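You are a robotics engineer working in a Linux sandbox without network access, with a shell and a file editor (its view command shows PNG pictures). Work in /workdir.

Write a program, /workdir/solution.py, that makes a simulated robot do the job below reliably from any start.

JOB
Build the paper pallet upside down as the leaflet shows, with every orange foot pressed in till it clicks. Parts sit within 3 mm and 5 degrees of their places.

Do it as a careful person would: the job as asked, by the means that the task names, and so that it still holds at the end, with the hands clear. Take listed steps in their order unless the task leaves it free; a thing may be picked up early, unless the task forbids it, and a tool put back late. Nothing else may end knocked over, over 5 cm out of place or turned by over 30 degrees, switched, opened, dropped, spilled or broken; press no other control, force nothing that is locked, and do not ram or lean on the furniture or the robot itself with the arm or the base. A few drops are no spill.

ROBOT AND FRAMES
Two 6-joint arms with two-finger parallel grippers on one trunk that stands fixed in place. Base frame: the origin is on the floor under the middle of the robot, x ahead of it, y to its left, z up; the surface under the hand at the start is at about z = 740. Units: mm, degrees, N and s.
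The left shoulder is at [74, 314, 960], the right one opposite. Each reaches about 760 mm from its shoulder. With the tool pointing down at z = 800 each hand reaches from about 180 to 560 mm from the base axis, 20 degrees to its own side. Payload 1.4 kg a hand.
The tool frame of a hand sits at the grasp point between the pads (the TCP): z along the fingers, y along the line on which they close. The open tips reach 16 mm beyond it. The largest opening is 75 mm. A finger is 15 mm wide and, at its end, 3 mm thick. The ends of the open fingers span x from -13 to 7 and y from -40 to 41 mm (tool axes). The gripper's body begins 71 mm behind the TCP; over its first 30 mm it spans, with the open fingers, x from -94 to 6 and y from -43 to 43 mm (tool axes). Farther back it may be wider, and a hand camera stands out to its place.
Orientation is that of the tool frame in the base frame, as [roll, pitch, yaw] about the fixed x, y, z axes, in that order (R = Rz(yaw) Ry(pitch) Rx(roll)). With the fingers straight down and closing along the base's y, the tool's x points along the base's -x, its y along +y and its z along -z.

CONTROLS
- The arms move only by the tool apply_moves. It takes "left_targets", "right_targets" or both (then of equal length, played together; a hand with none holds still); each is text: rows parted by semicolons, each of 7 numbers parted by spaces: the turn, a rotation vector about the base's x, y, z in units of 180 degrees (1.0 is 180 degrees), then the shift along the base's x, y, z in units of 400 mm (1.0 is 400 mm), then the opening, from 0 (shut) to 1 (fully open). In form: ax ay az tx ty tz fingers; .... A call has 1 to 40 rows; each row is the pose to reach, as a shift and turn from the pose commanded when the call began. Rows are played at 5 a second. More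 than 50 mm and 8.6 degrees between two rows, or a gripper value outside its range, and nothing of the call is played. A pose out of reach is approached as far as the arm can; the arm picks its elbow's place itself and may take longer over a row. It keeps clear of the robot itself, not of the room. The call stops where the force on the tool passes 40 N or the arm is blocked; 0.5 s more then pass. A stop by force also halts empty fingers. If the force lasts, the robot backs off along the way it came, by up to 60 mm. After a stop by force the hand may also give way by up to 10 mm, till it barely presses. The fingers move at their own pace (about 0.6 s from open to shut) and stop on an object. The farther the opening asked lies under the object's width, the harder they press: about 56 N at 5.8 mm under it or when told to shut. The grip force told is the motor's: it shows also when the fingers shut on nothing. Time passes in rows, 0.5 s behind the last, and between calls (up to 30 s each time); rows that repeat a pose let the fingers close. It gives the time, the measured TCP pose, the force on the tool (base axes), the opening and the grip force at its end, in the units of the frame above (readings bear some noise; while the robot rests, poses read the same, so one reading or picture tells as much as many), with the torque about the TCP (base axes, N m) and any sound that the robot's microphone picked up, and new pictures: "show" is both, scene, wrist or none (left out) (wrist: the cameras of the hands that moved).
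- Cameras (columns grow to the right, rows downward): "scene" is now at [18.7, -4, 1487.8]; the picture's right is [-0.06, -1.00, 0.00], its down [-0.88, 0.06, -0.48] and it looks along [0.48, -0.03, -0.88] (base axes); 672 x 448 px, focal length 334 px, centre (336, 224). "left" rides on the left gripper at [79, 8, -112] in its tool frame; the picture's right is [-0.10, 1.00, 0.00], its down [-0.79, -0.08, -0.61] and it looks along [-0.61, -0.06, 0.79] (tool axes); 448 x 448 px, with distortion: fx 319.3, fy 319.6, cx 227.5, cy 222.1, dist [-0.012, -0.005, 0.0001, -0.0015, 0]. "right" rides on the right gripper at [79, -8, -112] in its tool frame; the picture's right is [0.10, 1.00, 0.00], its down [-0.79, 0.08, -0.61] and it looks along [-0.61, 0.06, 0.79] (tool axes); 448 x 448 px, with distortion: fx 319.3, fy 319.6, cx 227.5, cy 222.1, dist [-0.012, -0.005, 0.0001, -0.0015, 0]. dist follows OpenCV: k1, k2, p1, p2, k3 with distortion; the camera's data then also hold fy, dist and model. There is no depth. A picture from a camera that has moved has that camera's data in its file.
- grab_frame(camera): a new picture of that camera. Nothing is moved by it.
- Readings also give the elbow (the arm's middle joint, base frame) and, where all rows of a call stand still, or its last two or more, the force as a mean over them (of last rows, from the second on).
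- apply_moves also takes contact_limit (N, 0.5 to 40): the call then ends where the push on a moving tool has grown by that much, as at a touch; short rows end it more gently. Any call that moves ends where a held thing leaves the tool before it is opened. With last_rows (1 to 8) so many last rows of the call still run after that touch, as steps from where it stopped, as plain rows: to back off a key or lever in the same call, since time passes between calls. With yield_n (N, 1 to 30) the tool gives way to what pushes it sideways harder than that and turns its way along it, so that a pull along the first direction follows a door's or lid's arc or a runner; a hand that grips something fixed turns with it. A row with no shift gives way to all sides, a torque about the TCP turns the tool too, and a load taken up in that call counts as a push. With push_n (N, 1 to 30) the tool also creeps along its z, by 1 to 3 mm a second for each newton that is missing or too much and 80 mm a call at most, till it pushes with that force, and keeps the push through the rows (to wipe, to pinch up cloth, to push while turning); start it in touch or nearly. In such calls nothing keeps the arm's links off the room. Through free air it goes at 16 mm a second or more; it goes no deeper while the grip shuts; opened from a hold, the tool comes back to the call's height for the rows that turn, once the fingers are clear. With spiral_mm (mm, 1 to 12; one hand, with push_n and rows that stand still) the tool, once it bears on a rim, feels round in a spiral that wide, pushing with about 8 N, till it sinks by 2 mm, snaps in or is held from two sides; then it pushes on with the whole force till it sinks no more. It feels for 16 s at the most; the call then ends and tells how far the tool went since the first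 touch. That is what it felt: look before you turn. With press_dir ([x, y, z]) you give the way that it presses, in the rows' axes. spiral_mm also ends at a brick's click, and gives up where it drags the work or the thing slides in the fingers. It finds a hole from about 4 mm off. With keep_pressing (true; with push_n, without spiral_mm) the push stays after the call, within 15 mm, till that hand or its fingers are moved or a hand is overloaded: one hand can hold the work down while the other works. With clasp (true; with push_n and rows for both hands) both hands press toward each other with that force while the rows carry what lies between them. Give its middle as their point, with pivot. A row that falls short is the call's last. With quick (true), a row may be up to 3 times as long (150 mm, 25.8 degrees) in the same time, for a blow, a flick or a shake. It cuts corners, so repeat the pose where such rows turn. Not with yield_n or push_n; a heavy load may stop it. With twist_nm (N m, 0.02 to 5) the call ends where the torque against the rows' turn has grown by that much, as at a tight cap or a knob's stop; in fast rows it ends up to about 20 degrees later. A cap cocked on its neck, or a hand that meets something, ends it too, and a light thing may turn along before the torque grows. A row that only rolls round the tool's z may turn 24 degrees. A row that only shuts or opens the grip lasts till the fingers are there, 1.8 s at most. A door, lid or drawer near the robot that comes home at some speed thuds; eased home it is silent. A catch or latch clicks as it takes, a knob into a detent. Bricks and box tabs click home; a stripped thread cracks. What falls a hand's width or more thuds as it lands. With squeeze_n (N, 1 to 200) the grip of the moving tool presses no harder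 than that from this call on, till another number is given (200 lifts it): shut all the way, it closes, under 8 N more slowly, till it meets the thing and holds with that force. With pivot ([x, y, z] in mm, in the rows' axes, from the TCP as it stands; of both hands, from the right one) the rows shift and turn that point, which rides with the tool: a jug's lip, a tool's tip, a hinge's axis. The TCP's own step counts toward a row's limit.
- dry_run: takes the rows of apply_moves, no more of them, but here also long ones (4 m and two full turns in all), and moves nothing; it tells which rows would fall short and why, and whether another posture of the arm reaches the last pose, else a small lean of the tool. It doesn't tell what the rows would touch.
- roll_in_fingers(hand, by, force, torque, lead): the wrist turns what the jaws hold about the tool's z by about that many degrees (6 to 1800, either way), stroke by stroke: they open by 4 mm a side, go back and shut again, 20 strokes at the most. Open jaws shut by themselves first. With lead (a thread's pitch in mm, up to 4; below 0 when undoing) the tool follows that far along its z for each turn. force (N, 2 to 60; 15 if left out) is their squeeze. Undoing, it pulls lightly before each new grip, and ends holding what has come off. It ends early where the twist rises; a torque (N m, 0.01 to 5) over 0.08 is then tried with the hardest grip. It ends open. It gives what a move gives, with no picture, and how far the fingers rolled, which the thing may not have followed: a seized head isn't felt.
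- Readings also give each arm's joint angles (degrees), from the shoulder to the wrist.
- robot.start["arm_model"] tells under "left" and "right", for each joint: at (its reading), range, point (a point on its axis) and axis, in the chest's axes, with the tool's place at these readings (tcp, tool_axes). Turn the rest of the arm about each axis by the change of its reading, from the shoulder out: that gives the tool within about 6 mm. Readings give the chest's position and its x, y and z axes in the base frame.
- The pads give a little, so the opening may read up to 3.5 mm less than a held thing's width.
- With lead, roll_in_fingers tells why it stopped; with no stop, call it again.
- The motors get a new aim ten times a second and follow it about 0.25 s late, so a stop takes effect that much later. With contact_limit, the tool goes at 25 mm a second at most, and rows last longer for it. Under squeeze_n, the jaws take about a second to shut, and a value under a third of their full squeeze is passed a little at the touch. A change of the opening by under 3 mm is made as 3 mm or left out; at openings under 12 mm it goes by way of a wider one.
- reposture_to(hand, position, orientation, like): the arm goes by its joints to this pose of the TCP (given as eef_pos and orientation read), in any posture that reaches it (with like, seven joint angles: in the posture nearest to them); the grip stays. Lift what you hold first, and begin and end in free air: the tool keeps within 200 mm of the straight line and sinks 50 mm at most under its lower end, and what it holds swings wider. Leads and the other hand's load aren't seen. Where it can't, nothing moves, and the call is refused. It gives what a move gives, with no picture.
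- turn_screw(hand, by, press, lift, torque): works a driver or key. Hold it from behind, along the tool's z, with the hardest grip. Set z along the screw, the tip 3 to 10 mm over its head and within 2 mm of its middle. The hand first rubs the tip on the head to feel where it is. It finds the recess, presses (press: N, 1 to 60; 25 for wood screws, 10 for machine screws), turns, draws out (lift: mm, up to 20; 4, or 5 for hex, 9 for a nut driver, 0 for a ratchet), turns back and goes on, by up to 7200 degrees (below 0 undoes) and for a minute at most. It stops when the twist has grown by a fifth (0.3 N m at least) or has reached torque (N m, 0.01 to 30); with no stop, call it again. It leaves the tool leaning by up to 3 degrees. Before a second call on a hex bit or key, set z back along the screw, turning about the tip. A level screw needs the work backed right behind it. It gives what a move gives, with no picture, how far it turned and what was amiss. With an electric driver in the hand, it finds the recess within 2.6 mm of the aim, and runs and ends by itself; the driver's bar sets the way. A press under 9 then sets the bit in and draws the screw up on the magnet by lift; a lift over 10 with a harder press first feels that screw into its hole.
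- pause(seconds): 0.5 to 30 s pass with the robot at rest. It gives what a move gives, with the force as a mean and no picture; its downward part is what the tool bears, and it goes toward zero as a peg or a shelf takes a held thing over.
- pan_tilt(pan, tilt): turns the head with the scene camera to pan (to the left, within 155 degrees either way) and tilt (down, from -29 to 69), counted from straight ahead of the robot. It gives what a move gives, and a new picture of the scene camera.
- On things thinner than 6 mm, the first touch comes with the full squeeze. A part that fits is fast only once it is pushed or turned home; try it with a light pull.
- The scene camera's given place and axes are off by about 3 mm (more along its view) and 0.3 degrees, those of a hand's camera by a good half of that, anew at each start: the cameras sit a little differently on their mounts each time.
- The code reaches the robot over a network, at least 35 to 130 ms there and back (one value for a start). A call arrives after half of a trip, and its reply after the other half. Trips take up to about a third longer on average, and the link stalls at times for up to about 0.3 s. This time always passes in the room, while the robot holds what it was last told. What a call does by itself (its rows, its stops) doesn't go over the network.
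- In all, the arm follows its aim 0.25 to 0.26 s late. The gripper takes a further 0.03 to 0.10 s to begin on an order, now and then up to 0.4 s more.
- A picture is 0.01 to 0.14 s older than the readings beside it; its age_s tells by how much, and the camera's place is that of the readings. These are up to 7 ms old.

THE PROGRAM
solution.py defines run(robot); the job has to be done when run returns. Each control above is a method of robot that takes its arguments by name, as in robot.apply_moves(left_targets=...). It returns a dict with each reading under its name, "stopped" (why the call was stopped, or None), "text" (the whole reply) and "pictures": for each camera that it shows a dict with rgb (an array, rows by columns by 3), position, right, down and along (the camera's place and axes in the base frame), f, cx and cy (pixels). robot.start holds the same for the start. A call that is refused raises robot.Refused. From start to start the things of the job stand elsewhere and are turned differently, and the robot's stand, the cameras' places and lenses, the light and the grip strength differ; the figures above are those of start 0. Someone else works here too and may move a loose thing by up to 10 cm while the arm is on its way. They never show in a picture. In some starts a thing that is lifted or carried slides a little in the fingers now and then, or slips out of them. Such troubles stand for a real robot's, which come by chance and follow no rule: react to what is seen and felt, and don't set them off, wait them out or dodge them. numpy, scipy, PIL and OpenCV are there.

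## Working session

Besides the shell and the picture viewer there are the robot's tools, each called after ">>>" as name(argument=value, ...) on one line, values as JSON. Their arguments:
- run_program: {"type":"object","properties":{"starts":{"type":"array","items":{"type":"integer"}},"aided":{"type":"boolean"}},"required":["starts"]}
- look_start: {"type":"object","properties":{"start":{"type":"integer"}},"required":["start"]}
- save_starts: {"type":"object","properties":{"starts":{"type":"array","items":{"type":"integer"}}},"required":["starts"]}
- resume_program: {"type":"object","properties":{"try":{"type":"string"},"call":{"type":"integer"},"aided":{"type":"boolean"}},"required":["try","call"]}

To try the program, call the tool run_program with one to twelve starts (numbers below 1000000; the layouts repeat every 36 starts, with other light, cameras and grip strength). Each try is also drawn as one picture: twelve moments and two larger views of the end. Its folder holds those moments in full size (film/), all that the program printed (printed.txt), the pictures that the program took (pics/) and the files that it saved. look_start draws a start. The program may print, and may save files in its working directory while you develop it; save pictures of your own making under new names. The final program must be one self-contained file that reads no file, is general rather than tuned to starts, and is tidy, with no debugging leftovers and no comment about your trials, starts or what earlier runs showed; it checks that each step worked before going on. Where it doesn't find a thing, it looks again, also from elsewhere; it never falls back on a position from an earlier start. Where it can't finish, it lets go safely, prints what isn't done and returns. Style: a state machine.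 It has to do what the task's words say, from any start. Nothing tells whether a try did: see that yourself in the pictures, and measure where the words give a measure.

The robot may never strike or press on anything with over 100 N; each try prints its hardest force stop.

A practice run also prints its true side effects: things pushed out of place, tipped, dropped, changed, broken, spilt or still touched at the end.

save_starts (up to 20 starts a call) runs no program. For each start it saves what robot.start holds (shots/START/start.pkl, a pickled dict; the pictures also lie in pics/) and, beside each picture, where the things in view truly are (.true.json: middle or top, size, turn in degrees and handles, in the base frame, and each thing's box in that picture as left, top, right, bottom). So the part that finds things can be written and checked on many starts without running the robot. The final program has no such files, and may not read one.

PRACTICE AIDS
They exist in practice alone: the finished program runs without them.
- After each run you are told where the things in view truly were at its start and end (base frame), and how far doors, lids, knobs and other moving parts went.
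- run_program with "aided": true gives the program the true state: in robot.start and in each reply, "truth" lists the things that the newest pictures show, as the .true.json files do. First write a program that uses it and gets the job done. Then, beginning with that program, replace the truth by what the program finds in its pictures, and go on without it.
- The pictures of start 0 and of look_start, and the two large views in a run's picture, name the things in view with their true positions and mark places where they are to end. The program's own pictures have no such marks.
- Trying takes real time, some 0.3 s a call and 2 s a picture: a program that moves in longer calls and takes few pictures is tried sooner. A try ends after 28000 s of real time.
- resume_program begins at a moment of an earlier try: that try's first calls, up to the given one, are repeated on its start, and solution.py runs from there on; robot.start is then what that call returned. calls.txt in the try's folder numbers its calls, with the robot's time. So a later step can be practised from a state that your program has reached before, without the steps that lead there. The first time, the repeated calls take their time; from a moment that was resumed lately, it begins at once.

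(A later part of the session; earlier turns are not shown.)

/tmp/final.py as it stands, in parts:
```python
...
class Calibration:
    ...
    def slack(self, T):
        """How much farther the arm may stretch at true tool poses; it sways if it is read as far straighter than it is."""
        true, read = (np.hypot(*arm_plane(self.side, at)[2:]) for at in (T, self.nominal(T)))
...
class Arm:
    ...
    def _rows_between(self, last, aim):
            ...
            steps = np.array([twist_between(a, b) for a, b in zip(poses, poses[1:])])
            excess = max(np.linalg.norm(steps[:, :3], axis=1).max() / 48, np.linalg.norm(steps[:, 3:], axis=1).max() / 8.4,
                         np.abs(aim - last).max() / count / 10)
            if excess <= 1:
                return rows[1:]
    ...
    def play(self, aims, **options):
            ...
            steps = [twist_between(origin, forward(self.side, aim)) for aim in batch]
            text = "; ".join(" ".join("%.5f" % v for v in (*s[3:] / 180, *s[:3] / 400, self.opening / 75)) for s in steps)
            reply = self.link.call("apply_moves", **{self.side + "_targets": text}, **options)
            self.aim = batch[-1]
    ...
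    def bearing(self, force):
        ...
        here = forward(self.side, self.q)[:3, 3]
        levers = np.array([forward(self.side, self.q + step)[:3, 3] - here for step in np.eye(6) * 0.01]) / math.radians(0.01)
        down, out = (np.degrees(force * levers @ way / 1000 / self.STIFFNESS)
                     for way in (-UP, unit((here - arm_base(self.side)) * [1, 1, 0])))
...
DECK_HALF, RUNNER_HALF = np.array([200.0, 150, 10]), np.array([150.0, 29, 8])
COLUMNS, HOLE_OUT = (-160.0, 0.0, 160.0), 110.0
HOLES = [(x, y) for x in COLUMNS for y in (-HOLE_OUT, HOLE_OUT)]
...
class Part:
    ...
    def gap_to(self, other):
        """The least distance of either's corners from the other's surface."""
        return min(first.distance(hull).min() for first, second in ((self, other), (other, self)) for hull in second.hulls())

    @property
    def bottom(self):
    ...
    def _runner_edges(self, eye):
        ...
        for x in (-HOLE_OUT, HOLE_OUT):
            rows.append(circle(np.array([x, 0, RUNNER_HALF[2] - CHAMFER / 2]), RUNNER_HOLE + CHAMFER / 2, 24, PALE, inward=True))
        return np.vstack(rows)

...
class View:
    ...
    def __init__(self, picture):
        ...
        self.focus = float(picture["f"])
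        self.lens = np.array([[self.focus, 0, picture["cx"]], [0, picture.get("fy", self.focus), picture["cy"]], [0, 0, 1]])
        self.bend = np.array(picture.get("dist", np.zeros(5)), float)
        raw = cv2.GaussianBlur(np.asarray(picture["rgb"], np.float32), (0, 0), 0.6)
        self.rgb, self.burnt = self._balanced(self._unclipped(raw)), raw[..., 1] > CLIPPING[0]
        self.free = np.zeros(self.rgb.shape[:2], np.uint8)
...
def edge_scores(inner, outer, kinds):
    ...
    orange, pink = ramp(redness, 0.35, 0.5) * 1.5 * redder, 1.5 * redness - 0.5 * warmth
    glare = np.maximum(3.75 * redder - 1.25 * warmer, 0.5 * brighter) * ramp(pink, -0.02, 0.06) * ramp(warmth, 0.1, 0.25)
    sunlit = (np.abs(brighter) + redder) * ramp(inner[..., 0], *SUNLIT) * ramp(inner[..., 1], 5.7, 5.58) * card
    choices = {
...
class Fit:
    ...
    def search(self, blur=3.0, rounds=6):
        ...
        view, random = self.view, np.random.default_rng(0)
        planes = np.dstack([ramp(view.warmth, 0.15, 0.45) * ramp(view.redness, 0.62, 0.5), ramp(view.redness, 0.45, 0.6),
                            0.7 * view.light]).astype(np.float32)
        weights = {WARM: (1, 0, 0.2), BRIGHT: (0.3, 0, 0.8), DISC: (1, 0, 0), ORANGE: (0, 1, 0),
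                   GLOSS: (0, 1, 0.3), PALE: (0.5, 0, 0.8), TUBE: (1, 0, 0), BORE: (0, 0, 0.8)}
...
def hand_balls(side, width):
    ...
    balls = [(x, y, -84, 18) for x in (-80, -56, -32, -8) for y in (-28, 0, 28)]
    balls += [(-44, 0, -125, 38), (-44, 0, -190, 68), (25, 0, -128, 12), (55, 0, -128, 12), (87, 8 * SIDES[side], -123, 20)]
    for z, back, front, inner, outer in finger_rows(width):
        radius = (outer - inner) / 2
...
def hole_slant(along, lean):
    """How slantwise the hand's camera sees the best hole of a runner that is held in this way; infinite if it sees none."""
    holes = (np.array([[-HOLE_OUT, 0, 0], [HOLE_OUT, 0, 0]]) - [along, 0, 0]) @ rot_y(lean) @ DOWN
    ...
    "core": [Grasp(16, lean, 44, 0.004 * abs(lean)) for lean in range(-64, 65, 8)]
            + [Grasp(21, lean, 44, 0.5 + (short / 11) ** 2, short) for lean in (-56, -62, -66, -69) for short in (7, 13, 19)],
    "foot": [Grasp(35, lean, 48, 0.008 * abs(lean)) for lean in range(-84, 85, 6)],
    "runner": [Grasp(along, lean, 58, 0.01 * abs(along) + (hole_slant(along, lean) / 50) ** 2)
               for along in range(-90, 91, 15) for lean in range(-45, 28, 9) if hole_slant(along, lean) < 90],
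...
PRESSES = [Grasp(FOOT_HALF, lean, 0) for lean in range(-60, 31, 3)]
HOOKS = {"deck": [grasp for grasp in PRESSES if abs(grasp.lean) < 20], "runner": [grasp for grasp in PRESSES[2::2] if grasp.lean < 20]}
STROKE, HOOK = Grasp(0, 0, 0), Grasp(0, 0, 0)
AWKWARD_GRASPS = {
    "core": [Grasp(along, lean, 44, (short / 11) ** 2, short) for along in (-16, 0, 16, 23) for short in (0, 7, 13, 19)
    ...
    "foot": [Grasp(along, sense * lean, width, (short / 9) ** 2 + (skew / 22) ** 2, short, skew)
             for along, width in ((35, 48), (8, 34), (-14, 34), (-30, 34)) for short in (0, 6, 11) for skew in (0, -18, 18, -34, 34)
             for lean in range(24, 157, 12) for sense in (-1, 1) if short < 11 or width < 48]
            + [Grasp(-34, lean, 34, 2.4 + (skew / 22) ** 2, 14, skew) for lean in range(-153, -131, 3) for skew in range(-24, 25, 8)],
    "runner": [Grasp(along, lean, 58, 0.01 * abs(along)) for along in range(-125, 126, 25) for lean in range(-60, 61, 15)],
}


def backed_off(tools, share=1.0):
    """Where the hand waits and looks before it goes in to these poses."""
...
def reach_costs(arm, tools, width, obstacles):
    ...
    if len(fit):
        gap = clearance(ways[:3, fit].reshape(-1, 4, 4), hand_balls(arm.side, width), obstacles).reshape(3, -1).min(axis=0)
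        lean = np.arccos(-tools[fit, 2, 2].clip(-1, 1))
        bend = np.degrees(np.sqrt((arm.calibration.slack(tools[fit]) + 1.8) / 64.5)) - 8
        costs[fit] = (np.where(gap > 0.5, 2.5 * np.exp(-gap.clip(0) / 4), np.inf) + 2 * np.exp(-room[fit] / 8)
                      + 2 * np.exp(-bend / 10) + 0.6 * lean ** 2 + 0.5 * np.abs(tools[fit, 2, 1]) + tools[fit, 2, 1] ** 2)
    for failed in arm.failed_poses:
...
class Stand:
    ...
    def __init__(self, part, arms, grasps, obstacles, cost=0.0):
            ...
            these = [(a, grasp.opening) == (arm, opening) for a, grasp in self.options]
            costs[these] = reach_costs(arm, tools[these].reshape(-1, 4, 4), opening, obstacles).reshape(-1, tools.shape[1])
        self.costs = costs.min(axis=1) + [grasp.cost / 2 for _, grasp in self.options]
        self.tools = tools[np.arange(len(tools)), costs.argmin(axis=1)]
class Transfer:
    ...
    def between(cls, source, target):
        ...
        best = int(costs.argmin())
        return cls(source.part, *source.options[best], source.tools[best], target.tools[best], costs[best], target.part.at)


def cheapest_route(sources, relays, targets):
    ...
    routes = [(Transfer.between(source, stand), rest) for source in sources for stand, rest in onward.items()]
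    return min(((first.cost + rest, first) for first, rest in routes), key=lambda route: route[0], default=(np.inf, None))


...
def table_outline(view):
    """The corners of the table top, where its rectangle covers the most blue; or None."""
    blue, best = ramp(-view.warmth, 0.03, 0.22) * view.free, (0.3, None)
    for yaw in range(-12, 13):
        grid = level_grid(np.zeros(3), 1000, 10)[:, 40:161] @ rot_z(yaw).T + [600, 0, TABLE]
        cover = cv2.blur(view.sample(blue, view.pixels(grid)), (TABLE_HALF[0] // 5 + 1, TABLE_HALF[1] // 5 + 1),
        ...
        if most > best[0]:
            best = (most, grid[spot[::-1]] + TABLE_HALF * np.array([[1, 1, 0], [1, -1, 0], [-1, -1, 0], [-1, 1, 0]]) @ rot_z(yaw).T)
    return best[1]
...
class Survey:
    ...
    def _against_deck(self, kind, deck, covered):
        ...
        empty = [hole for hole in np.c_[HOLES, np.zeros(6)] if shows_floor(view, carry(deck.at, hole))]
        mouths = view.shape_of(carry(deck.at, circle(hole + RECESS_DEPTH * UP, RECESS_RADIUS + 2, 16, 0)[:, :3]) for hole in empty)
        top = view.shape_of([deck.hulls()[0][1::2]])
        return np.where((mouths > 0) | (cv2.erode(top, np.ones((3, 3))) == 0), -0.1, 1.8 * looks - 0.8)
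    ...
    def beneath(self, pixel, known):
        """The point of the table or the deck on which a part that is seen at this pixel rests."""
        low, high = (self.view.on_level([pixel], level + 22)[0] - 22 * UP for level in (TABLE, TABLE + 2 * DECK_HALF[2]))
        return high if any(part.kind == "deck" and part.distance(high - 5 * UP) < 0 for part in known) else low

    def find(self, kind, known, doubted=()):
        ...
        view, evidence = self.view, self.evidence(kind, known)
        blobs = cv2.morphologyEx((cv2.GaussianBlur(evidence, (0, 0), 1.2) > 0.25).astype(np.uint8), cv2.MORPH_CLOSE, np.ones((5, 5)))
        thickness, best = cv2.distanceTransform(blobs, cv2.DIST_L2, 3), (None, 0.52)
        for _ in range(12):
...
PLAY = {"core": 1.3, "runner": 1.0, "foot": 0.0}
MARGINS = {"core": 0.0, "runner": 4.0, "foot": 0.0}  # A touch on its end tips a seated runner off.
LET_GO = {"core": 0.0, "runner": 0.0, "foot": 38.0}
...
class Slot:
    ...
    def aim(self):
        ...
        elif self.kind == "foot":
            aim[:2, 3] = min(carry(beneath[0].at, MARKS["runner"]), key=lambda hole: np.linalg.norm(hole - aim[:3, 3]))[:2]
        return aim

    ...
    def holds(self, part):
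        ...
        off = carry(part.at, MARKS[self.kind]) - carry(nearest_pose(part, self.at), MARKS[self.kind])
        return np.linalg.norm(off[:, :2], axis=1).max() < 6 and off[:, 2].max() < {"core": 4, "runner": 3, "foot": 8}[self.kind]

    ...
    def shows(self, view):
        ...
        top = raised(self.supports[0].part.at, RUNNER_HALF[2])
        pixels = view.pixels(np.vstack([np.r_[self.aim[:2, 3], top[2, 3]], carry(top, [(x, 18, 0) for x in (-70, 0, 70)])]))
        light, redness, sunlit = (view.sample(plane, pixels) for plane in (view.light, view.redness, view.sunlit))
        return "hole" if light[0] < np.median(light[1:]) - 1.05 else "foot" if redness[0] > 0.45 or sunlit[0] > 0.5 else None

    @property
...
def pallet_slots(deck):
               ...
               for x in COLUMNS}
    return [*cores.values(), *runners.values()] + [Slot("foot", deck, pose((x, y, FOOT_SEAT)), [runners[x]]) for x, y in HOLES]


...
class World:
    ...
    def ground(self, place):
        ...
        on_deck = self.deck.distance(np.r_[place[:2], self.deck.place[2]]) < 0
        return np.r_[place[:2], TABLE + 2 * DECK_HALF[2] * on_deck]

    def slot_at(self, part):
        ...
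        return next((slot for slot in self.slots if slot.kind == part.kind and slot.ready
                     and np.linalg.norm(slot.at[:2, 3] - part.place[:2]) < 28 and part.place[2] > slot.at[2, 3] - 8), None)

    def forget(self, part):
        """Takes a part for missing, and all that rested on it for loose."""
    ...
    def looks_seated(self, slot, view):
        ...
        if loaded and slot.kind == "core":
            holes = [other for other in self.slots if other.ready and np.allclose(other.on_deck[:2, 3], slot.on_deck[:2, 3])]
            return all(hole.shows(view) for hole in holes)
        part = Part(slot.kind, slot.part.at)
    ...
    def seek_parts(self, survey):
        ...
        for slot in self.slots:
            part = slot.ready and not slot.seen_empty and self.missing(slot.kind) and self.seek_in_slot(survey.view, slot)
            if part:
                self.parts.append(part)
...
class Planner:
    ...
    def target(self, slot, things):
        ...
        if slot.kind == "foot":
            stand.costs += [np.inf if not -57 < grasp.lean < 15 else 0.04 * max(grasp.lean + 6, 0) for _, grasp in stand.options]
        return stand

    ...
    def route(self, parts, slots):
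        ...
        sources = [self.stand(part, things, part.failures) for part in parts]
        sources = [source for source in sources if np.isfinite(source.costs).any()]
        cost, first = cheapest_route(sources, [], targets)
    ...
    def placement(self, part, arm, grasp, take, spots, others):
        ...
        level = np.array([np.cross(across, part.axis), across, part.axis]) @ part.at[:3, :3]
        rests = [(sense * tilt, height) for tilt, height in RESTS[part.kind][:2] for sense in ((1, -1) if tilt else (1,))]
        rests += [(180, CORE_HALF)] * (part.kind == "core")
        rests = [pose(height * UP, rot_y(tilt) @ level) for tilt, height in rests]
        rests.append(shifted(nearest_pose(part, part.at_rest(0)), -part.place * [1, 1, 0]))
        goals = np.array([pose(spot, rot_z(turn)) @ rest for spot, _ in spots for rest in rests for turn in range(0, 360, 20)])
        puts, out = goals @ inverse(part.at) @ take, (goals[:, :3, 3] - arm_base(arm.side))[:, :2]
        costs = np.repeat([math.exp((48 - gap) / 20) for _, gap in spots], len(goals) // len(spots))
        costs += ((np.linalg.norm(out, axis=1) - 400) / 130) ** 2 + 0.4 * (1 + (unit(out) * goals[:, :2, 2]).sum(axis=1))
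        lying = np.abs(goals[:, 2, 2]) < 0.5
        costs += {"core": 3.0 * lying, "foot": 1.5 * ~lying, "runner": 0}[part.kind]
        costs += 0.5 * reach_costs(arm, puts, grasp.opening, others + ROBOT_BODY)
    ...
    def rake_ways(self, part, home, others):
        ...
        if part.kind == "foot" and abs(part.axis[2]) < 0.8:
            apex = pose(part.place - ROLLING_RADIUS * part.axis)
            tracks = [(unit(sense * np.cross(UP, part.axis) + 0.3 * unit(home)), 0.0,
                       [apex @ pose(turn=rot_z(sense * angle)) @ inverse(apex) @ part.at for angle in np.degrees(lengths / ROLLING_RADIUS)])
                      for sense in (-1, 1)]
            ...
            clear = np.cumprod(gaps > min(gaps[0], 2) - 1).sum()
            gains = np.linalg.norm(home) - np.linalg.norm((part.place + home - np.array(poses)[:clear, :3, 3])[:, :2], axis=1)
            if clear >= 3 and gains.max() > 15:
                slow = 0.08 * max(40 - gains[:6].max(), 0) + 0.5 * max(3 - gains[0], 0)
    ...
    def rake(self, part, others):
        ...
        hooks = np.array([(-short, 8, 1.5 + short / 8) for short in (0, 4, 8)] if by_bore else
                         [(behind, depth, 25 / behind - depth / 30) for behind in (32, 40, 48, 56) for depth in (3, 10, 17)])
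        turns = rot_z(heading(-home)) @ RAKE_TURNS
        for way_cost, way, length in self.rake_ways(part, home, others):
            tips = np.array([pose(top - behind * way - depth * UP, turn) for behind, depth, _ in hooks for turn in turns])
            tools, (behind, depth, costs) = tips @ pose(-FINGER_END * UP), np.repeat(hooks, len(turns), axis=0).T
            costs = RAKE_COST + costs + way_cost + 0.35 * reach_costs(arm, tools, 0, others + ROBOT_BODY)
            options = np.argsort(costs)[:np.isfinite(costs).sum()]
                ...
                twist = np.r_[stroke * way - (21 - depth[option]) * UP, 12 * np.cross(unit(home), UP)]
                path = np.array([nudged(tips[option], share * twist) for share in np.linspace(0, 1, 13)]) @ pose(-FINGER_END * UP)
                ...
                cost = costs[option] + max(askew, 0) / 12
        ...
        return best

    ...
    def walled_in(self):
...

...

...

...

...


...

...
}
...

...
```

```bash
cd /workdir; rm -r src; cp -r src_052 src; cat > dev/e1.py <<'EOF'
exec(open('/workdir/dev/ed.py').read())
def S(p,*pairs):
    for a,b in zip(pairs[::2],pairs[1::2]): sub(p,a,b)
S('a_geom',
'''    shoulder = np.arctan2(out, up) - np.arctan2(FOREARM_LENGTH * np.sin(elbow), UPPER_ARM + FOREARM_LENGTH * np.cos(elbow))
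''','''    corner = np.arctan2(FOREARM_LENGTH * np.sin(elbow), UPPER_ARM + FOREARM_LENGTH * np.cos(elbow))
    shoulder = np.arctan2(out, up) - corner
''')
S('b_arm',
'''"""How much farther the arm may stretch at true tool poses; it sways if it is read as far straighter than it is."""''',
'''"""How much farther the arm may stretch at true tool poses; it sways if read as far straighter than it is."""''',
'''            excess = max(np.linalg.norm(steps[:, :3], axis=1).max() / 48, np.linalg.norm(steps[:, 3:], axis=1).max() / 8.4,
                         np.abs(aim - last).max() / count / 10)
''','''            shift, turn = (np.linalg.norm(part, axis=1).max() for part in (steps[:, :3], steps[:, 3:]))
            excess = max(shift / 48, turn / 8.4, np.abs(aim - last).max() / count / 10)
''',
'''            text = "; ".join(" ".join("%.5f" % v for v in (*s[3:] / 180, *s[:3] / 400, self.opening / 75)) for s in steps)
''','''            numbers = [(*step[3:] / 180, *step[:3] / 400, self.opening / 75) for step in steps]
            text = "; ".join(" ".join("%.5f" % number for number in row) for row in numbers)
''',
'''        levers = np.array([forward(self.side, self.q + step)[:3, 3] - here for step in np.eye(6) * 0.01]) / math.radians(0.01)
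''','''        moved = np.array([forward(self.side, self.q + step)[:3, 3] for step in np.eye(6) * 0.01])
        levers = (moved - here) / math.radians(0.01)
''')
S('c_parts',
'''        return min(first.distance(hull).min() for first, second in ((self, other), (other, self)) for hull in second.hulls())
''','''        return min(first.distance(hull).min()
                   for first, second in ((self, other), (other, self)) for hull in second.hulls())
''',
'''            rows.append(circle(np.array([x, 0, RUNNER_HALF[2] - CHAMFER / 2]), RUNNER_HOLE + CHAMFER / 2, 24, PALE, inward=True))
''','''            mouth = np.array([x, 0, RUNNER_HALF[2] - CHAMFER / 2])
            rows.append(circle(mouth, RUNNER_HOLE + CHAMFER / 2, 24, PALE, inward=True))
''')
S('d_view',
'''        self.lens = np.array([[self.focus, 0, picture["cx"]], [0, picture.get("fy", self.focus), picture["cy"]], [0, 0, 1]])
''','''        self.lens = np.array([[self.focus, 0, picture["cx"]],
                              [0, picture.get("fy", self.focus), picture["cy"]],
                              [0, 0, 1]])
''',
'''    glare = np.maximum(3.75 * redder - 1.25 * warmer, 0.5 * brighter) * ramp(pink, -0.02, 0.06) * ramp(warmth, 0.1, 0.25)
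''','''    bleached = ramp(pink, -0.02, 0.06) * ramp(warmth, 0.1, 0.25)
    glare = np.maximum(3.75 * redder - 1.25 * warmer, 0.5 * brighter) * bleached
''',
'''        planes = np.dstack([ramp(view.warmth, 0.15, 0.45) * ramp(view.redness, 0.62, 0.5), ramp(view.redness, 0.45, 0.6),
                            0.7 * view.light]).astype(np.float32)
''','''        card, orange = ramp(view.warmth, 0.15, 0.45) * ramp(view.redness, 0.62, 0.5), ramp(view.redness, 0.45, 0.6)
        planes = np.dstack([card, orange, 0.7 * view.light]).astype(np.float32)
''')
S('e_plan',
'''    balls += [(-44, 0, -125, 38), (-44, 0, -190, 68), (25, 0, -128, 12), (55, 0, -128, 12), (87, 8 * SIDES[side], -123, 20)]
''','''    balls += [(-44, 0, -125, 38), (-44, 0, -190, 68)]
    balls += [(25, 0, -128, 12), (55, 0, -128, 12), (87, 8 * SIDES[side], -123, 20)]
''',
'''"""How slantwise the hand's camera sees the best hole of a runner that is held in this way; infinite if it sees none."""''',
'''"""How slantwise the hand's camera sees the best hole of a runner held in this way; infinite if it sees none."""''',
'''short) for lean in (-56, -62, -66, -69) for short in (7, 13, 19)],
''','''short)
               for lean in (-56, -62, -66, -69) for short in (7, 13, 19)],
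''',
'''HOOKS = {"deck": [grasp for grasp in PRESSES if abs(grasp.lean) < 20], "runner": [grasp for grasp in PRESSES[2::2] if grasp.lean < 20]}
''','''HOOKS = {"deck": [grasp for grasp in PRESSES if abs(grasp.lean) < 20],
         "runner": [grasp for grasp in PRESSES[2::2] if grasp.lean < 20]}
''',
''' for short in (0, 6, 11) for skew in (0, -18, 18, -34, 34)
             for lean in range(24, 157, 12) for sense in (-1, 1) if short < 11 or width < 48]
            + [Grasp(-34, lean, 34, 2.4 + (skew / 22) ** 2, 14, skew) for lean in range(-153, -131, 3) for skew in range(-24, 25, 8)],
    "runner": [Grasp(along, lean, 58, 0.01 * abs(along)) for along in range(-125, 126, 25) for lean in range(-60, 61, 15)],
''','''
             for short in (0, 6, 11) for skew in (0, -18, 18, -34, 34)
             for lean in range(24, 157, 12) for sense in (-1, 1) if short < 11 or width < 48]
            + [Grasp(-34, lean, 34, 2.4 + (skew / 22) ** 2, 14, skew)
               for lean in range(-153, -131, 3) for skew in range(-24, 25, 8)],
    "runner": [Grasp(along, lean, 58, 0.01 * abs(along))
               for along in range(-125, 126, 25) for lean in range(-60, 61, 15)],
''',
'''        gap = clearance(ways[:3, fit].reshape(-1, 4, 4), hand_balls(arm.side, width), obstacles).reshape(3, -1).min(axis=0)
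        lean = np.arccos(-tools[fit, 2, 2].clip(-1, 1))
''','''        gaps = clearance(ways[:3, fit].reshape(-1, 4, 4), hand_balls(arm.side, width), obstacles)
        gap = gaps.reshape(3, -1).min(axis=0)
        lean, roll = np.arccos(-tools[fit, 2, 2].clip(-1, 1)), np.abs(tools[fit, 2, 1])
''',
'''0.5 * np.abs(tools[fit, 2, 1]) + tools[fit, 2, 1] ** 2)''','''0.5 * roll + roll ** 2)''',
'''            costs[these] = reach_costs(arm, tools[these].reshape(-1, 4, 4), opening, obstacles).reshape(-1, tools.shape[1])
''','''            flat = reach_costs(arm, tools[these].reshape(-1, 4, 4), opening, obstacles)
            costs[these] = flat.reshape(-1, tools.shape[1])
''',
'''        return cls(source.part, *source.options[best], source.tools[best], target.tools[best], costs[best], target.part.at)
''','''        arm, grasp = source.options[best]
        return cls(source.part, arm, grasp, source.tools[best], target.tools[best], costs[best], target.part.at)
''',
'''    return min(((first.cost + rest, first) for first, rest in routes), key=lambda route: route[0], default=(np.inf, None))
''','''    routes = [(first.cost + rest, first) for first, rest in routes]
    return min(routes, key=lambda route: route[0], default=(np.inf, None))
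''')
S('f_survey',
'''    blue, best = ramp(-view.warmth, 0.03, 0.22) * view.free, (0.3, None)
''','''    blue, best = ramp(-view.warmth, 0.03, 0.22) * view.free, (0.3, None)
    corners = TABLE_HALF * np.array([[1, 1, 0], [1, -1, 0], [-1, -1, 0], [-1, 1, 0]])
''',
'''TABLE_HALF * np.array([[1, 1, 0], [1, -1, 0], [-1, -1, 0], [-1, 1, 0]]) @ rot_z(yaw).T)''','''corners @ rot_z(yaw).T)''',
'''        mouths = view.shape_of(carry(deck.at, circle(hole + RECESS_DEPTH * UP, RECESS_RADIUS + 2, 16, 0)[:, :3]) for hole in empty)
''','''        mouth = circle(RECESS_DEPTH * UP, RECESS_RADIUS + 2, 16, 0)[:, :3]
        mouths = view.shape_of(carry(deck.at, hole + mouth) for hole in empty)
''',
'''        low, high = (self.view.on_level([pixel], level + 22)[0] - 22 * UP for level in (TABLE, TABLE + 2 * DECK_HALF[2]))
''','''        low, high = (self.view.on_level([pixel], level + 22)[0] - 22 * UP for level in (TABLE, DECK_TOP))
''',
'''        blobs = cv2.morphologyEx((cv2.GaussianBlur(evidence, (0, 0), 1.2) > 0.25).astype(np.uint8), cv2.MORPH_CLOSE, np.ones((5, 5)))
''','''        blobs = (cv2.GaussianBlur(evidence, (0, 0), 1.2) > 0.25).astype(np.uint8)
        blobs = cv2.morphologyEx(blobs, cv2.MORPH_CLOSE, np.ones((5, 5)))
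''')
sub('c_parts','''COLUMNS, HOLE_OUT =''','''DECK_TOP = TABLE + 2 * DECK_HALF[2]
COLUMNS, HOLE_OUT =''')
S('g_pallet',
'''np.r_[place[:2], TABLE + 2 * DECK_HALF[2] * on_deck]''','''np.r_[place[:2], DECK_TOP if on_deck else TABLE]''',
'''            aim[:2, 3] = min(carry(beneath[0].at, MARKS["runner"]), key=lambda hole: np.linalg.norm(hole - aim[:3, 3]))[:2]
''','''            holes = carry(beneath[0].at, MARKS["runner"])
            aim[:2, 3] = min(holes, key=lambda hole: np.linalg.norm(hole - aim[:3, 3]))[:2]
''',
'''off[:, 2].max() < {"core": 4, "runner": 3, "foot": 8}[self.kind]''','''off[:, 2].max() < MOST_PROUD[self.kind]''',
'''MARGINS = {''','''MOST_PROUD = {"core": 4.0, "runner": 3.0, "foot": 8.0}
MARGINS = {''',
'''        pixels = view.pixels(np.vstack([np.r_[self.aim[:2, 3], top[2, 3]], carry(top, [(x, 18, 0) for x in (-70, 0, 70)])]))
''','''        beside = carry(top, [(x, 18, 0) for x in (-70, 0, 70)])
        pixels = view.pixels(np.vstack([np.r_[self.aim[:2, 3], top[2, 3]], beside]))
''',
'''        return "hole" if light[0] < np.median(light[1:]) - 1.05 else "foot" if redness[0] > 0.45 or sunlit[0] > 0.5 else None
''','''        if light[0] < np.median(light[1:]) - 1.05:
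            return "hole"
        return "foot" if redness[0] > 0.45 or sunlit[0] > 0.5 else None
''',
'''    return [*cores.values(), *runners.values()] + [Slot("foot", deck, pose((x, y, FOOT_SEAT)), [runners[x]]) for x, y in HOLES]
''','''    feet = [Slot("foot", deck, pose((x, y, FOOT_SEAT)), [runners[x]]) for x, y in HOLES]
    return [*cores.values(), *runners.values(), *feet]
''',
'''                     and np.linalg.norm(slot.at[:2, 3] - part.place[:2]) < 28 and part.place[2] > slot.at[2, 3] - 8), None)
''','''                     and np.linalg.norm(slot.at[:2, 3] - part.place[:2]) < 28
                     and part.place[2] > slot.at[2, 3] - 8), None)
''',
'''            holes = [other for other in self.slots if other.ready and np.allclose(''','''            holes = [other for other in self.slots
                     if other.ready and np.allclose(''',
'''            part = slot.ready and not slot.seen_empty and self.missing(slot.kind) and self.seek_in_slot(survey.view, slot)
''','''            open_ = slot.ready and not slot.seen_empty and self.missing(slot.kind)
            part = self.seek_in_slot(survey.view, slot) if open_ else None
''')
S('h_planner',
'''            stand.costs += [np.inf if not -57 < grasp.lean < 15 else 0.04 * max(grasp.lean + 6, 0) for _, grasp in stand.options]
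''','''            stand.costs += [0.04 * max(grasp.lean + 6, 0) if -57 < grasp.lean < 15 else np.inf
                            for _, grasp in stand.options]
''',
'''RESTS[part.kind][:2] for sense in ((1, -1) if tilt else (1,))]''','''RESTS[part.kind][:2]
                 for sense in ((1, -1) if tilt else (1,))]''',
'''@ rest for spot, _ in spots for rest in rests for turn in range(0, 360, 20)])''','''@ rest
                          for spot, _ in spots for rest in rests for turn in range(0, 360, 20)])''',
'''        costs += ((np.linalg.norm(out, axis=1) - 400) / 130) ** 2 + 0.4 * (1 + (unit(out) * goals[:, :2, 2]).sum(axis=1))
''','''        costs += ((np.linalg.norm(out, axis=1) - 400) / 130) ** 2
        costs += 0.4 * (1 + (unit(out) * goals[:, :2, 2]).sum(axis=1))
''',
'''            apex = pose(part.place - ROLLING_RADIUS * part.axis)
''','''            apex, angles = pose(part.place - ROLLING_RADIUS * part.axis), np.degrees(lengths / ROLLING_RADIUS)
''',
'''for angle in np.degrees(lengths / ROLLING_RADIUS)])''','''for angle in angles])''',
'''            gains = np.linalg.norm(home) - np.linalg.norm((part.place + home - np.array(poses)[:clear, :3, 3])[:, :2], axis=1)
''','''            left = part.place + home - np.array(poses)[:clear, :3, 3]
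            gains = np.linalg.norm(home) - np.linalg.norm(left[:, :2], axis=1)
''',
'''                         [(behind, depth, 25 / behind - depth / 30) for behind in (32''','''                         [(behind, depth, 25 / behind - depth / 30)
                          for behind in (32''',
'''            tips = np.array([pose(top - behind * way - depth * UP, turn) for behind, depth, _ in hooks for turn in turns])
''','''            tips = np.array([pose(top - behind * way - depth * UP, turn)
                             for behind, depth, _ in hooks for turn in turns])
''',
'''                path = np.array([nudged(tips[option], share * twist) for share in np.linspace(0, 1, 13)]) @ pose(-FINGER_END * UP)
                askew = 0 if upright else (first_touch(path, balls, part) - part.place) @ part.axis * (part.axis @ unit(home))
                cost = costs[option] + max(askew, 0) / 12
''','''                path = np.array([nudged(tips[option], share * twist) for share in np.linspace(0, 1, 13)])
                path = path @ pose(-FINGER_END * UP)
                askew = 0 if upright else (first_touch(path, balls, part) - part.place) @ part.axis
                cost = costs[option] + max(askew * (part.axis @ unit(home)), 0) / 12
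''',
'''                    best = Transfer(part, arm, STROKE, tools[option], path[-1], cost, shifted(part.at, 0.6 * stroke * way))
''','''                    goal = shifted(part.at, 0.6 * stroke * way)
                    best = Transfer(part, arm, STROKE, tools[option], path[-1], cost, goal)
''',
'''        return [foot for foot in world.loose("foot") if world.deck.distance(foot.place) < 130 and foot not in self.fetched
                and cost(foot, fixed + built) > max(cost(foot, fixed) + 0.7, 1.8)]
''','''        near = [foot for foot in world.loose("foot")
                if world.deck.distance(foot.place) < 130 and foot not in self.fetched]
        return [foot for foot in near if cost(foot, fixed + built) > max(cost(foot, fixed) + 0.7, 1.8)]
''',
'''        fixed, slots, worst = [deck] + [thing for thing in self.world.things if thing.kind == "leaflet"], pallet_slots(deck), 0.0
''','''        fixed = [deck] + [thing for thing in self.world.things if thing.kind == "leaflet"]
        slots, worst = pallet_slots(deck), 0.0
''',
'''            hooks = [(arm, np.vstack([grasp.tools(hole, arm.side) for grasp in HOOKS[board.kind]])) for arm in self.arms]
''','''            hooks = [(arm, np.vstack([grasp.tools(hole, arm.side) for grasp in HOOKS[board.kind]]))
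                     for arm in self.arms]
''',
'''"""If a slot is hardly within reach, the short pull at the deck that helps most, or what clears its way; else None."""''',
'''"""If a slot is hardly within reach, the short pull at the deck that helps most, or what clears its way."""''',
'''abs(change[5]) > MOST_DECK_TURN or 0.3 * len(met) > enough
                    or any(''','''abs(change[5]) > MOST_DECK_TURN
                    or 0.3 * len(met) > enough or any(''',
'''        met = [part for part in world.loose() if pull and part.failures < 2 and Part("deck", pull.goal).gap_to(part) < 3]
        return met and self.fetch(met[0], world.things, world.deck.place) or pull
''','''        if pull is None:
            return None
        met = [part for part in world.loose() if part.failures < 2 and Part("deck", pull.goal).gap_to(part) < 3]
        clearing = self.fetch(met[0], world.things, world.deck.place) if met else None
        return clearing or pull
''')
S('i_hand',
'''(600, 380, 35), (500, 580, 25)''','''(600, 380, 35),
         (500, 580, 25)''',
'''    Each step tells how far along the way the end is, how high its lowest edge, the share of the lean, and the push in N.''',
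'''    Each step is: how far along the way the end is, how high its lowest edge, the share of the lean, the push in N.''',
'''(-1, -1, 1, 1), (0, -4, -0.25, 1.5)''','''(-1, -1, 1, 1),
                                              (0, -4, -0.25, 1.5)''',
'''        spreads = ([1.5, 2, 1.5, 0.7, 1.5, 0.7], [10 if part.kind == "runner" else 6, 2, 6] + ([0.7] * 3 if end_on else [3, 10, 3]))
''','''        spreads = ([1.5, 2, 1.5, 0.7, 1.5, 0.7],
                   [10 if part.kind == "runner" else 6, 2, 6] + ([0.7] * 3 if end_on else [3, 10, 3]))
''',
'''        parts = [part for part in world.parts if part is not self.held and np.linalg''','''        parts = [part for part in world.parts
                 if part is not self.held and np.linalg''',
'''"""Through the held runner's hole, one edge of a core's rim may pass for the other: tries a rim's width either way."""''',
'''"""Through a held runner's hole, one edge of a core's rim may pass for the other: tries a rim's width off."""''',
'''            found, quality = survey.likeliest(part.kind, survey.evidence(part.kind, others), world.ground(part.place), others)
''','''            evidence = survey.evidence(part.kind, others)
            found, quality = survey.likeliest(part.kind, evidence, world.ground(part.place), others)
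''',
'''        world, known = self.world, len(self.world.parts)
        for x, y, lean in SWEEP:
''','''        world, known = self.world, len(self.world.parts)
        for x, y, lean in SWEEP:
            if len(world.parts) > known:
                break
''',
'''            if len(world.parts) == known and np.isfinite(''','''            if np.isfinite(''',
'''            path = np.clip([self.q] + rise + list(np.linspace(rise[-1], over, 24)) + sink, JOINT_LOW + 2, JOINT_HIGH - 2)
''','''            across = list(np.linspace(rise[-1], over, 24))
            path = np.clip([self.q] + rise + across + sink, JOINT_LOW + 2, JOINT_HIGH - 2)
''',
'''            ways.append(((gaps - wanted).min(), np.vstack([path[1:len(rise) + 3], path[[-len(sink) - 1]], path[-len(sink) - 1:]])))
''','''            corners = np.vstack([path[1:len(rise) + 3], path[[-len(sink) - 1]], path[-len(sink) - 1:]])
            ways.append(((gaps - wanted).min(), corners))
''',
'''        gap = clearance(np.array([goal, backed_off(goal, 0.35)]), hand_balls(self.side, self.opening), self.obstacles).min()
''','''        way_in = np.array([goal, backed_off(goal, 0.35)])
        gap = clearance(way_in, hand_balls(self.side, self.opening), self.obstacles).min()
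''',
'''        roofs = [roof for roof in self.world.seated() if lying and''','''        roofs = [roof for roof in self.world.seated()
                 if lying and''',
'''        free = [all(roof.distance((points + by) * [1, 1, 0] + roof.place * UP).min() > 2 for roof in roofs) for by in shifts]
''','''        free = [all(roof.distance((points + by) * [1, 1, 0] + roof.place * UP).min() > 2 for roof in roofs)
                for by in shifts]
''',
'''            poses = [shifted(entry.pose(level, way, along, height, lean) @ grip, miss[:3] * [1, 1, 0] * (along == steps[0][0]))
                     for along, height, lean, _ in steps]
            self.bear_along(poses, [step[3] for step in steps])
''','''            poses = [entry.pose(level, way, *step[:3]) @ grip for step in steps]
            poses = [shifted(at, miss[:3] * [1, 1, 0] * (step[0] == steps[0][0])) for at, step in zip(poses, steps)]
            self.bear_along(poses, [step[3] for step in steps])
''')
S('j_job',
'''        return self.set_aside if self.transfer and self.transfer.arm.held and self.failed != self.set_aside else self.survey
''','''        holding = self.transfer and self.transfer.arm.held
        return self.set_aside if holding and self.failed != self.set_aside else self.survey
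''',
'''        slots = self.world.slots
        lacks = ["%d of the %s parts not in place" % (count, kind) for kind in STEPS
                 for count in [COUNTS[kind] - sum(slot.kind == kind and slot.part is not None for slot in slots)] if count]
        unclicked = COUNTS["foot"] - self.link.clicks
        lacks += ["%d feet not clicked in" % unclicked] * (unclicked > 0)
''','''        seated = [part.kind for part in self.world.seated()]
        lacks = ["%d of the %s parts not in place" % (COUNTS[kind] - seated.count(kind), kind)
                 for kind in STEPS if seated.count(kind) < COUNTS[kind]]
        if self.link.clicks < COUNTS["foot"]:
            lacks.append("%d feet not clicked in" % (COUNTS["foot"] - self.link.clicks))
''',
'''self.transfer = t = self.planner.next_transfer([slot for slot in slots if slot.kind == slots[0].kind])
''','''self.transfer = self.planner.next_transfer([slot for slot in slots if slot.kind == slots[0].kind])
        t = self.transfer  #DEV
''')
EOF
python dev/e1.py; python dev/build.py final; cp solution.py /tmp/final.py; python dev/build.py; awk 'length>120' /tmp/final.py; python dev/lint.py | grep -v "undefined top"; head -3 src/a_geom.py
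```

```text
2505 lines
2620 lines
unused ['_core_edges', '_deck_edges', '_foot_edges', '_runner_edges']
local judge {'enough'}
import itertools
import math
from contextlib import suppress
```

```bash
cd /workdir; cat > dev/e1.py <<'EOF'
exec(open('/workdir/dev/ed.py').read())
sub('a_geom','import itertools','''"""Builds the paper pallet upside down: six cores into the deck, three runners onto them, six feet pressed in.

The scene camera finds the parts; the hands' cameras follow them and show where the soft arms truly are.
The work is done by the state machine Job at the end of this file:

    prepare -> survey -> calibrate -> plan
    plan -> sight -> take -> seat -> check -> survey     puts a part in its place
    plan -> sight -> take -> set_down -> survey          hands a part over, or brings it where it is easy to take
    plan -> (sight ->) rake or pull -> survey            draws a far part, or the deck, a little nearer
    plan -> search -> plan                               looks again from elsewhere for what is missing
    plan -> press -> finish -> report                    presses the feet till they click, and looks the work over
    any mishap -> recover (-> set_aside) -> survey       and after too many: give_up -> press
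"""

import itertools''')
sub('j_job','self.troubles = (Mishap, robot.Refused)','self.troubles = (Mishap, robot.Refused, ValueError, cv2.error)')
between('j_job','    def finish(self):','    def report(self):','''    def finish(self):
        """Takes the hands away and looks the pallet over; what has come undone is done again."""
        for hand in self.hands:
            hand.park()
        seated = len(self.world.seated())
        self.world.update(self.link.view("scene"), [hand.held for hand in self.hands])
        compare_world(self.world)  #DEV
        return self.plan if len(self.world.seated()) < seated and self.mishaps < MOST_MISHAPS else self.report

''')
sub('j_job','''    def prepare(self):
''','''    def prepare(self):
        """Takes the arms out of the scene camera's view and turns the head to the table."""
''')
sub('j_job','''    def plan(self):
''','''    def plan(self):
        """Chooses the next move toward filling the free slots of the earliest unfinished step."""
''')
sub('j_job','''                say("TROUBLE", trouble)  #DEV
''','''                say("TROUBLE", trouble, *[_tb.format_exc()] * (not isinstance(trouble, Mishap)))  #DEV
''')
sub('h_planner','''        def judge(moved, enough):
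            gaps = clearance(raised([runner.at''','''        def judge(moved, _):
            gaps = clearance(raised([runner.at''')
EOF
python dev/e1.py; python dev/build.py; timeout 900 python dev/smoke.py runs/021_start9 140 2>&1 | tail -3; python dev/build.py final; cp solution.py /tmp/final.py; grep -n "say(\|note(\|compare\|DEV\|checkpoint\|logcall\|debug" solution.py; timeout 900 python dev/smoke.py runs/021_start9 140 2>&1 | tail -3
```

```text
2638 lines
Trouble: a core is not where it was
calls 131 robot s 274.3 real s 17 cpu 19
replayed
2524 lines
Trouble: a core does not go in
Trouble: a core is not where it was
replayed
```

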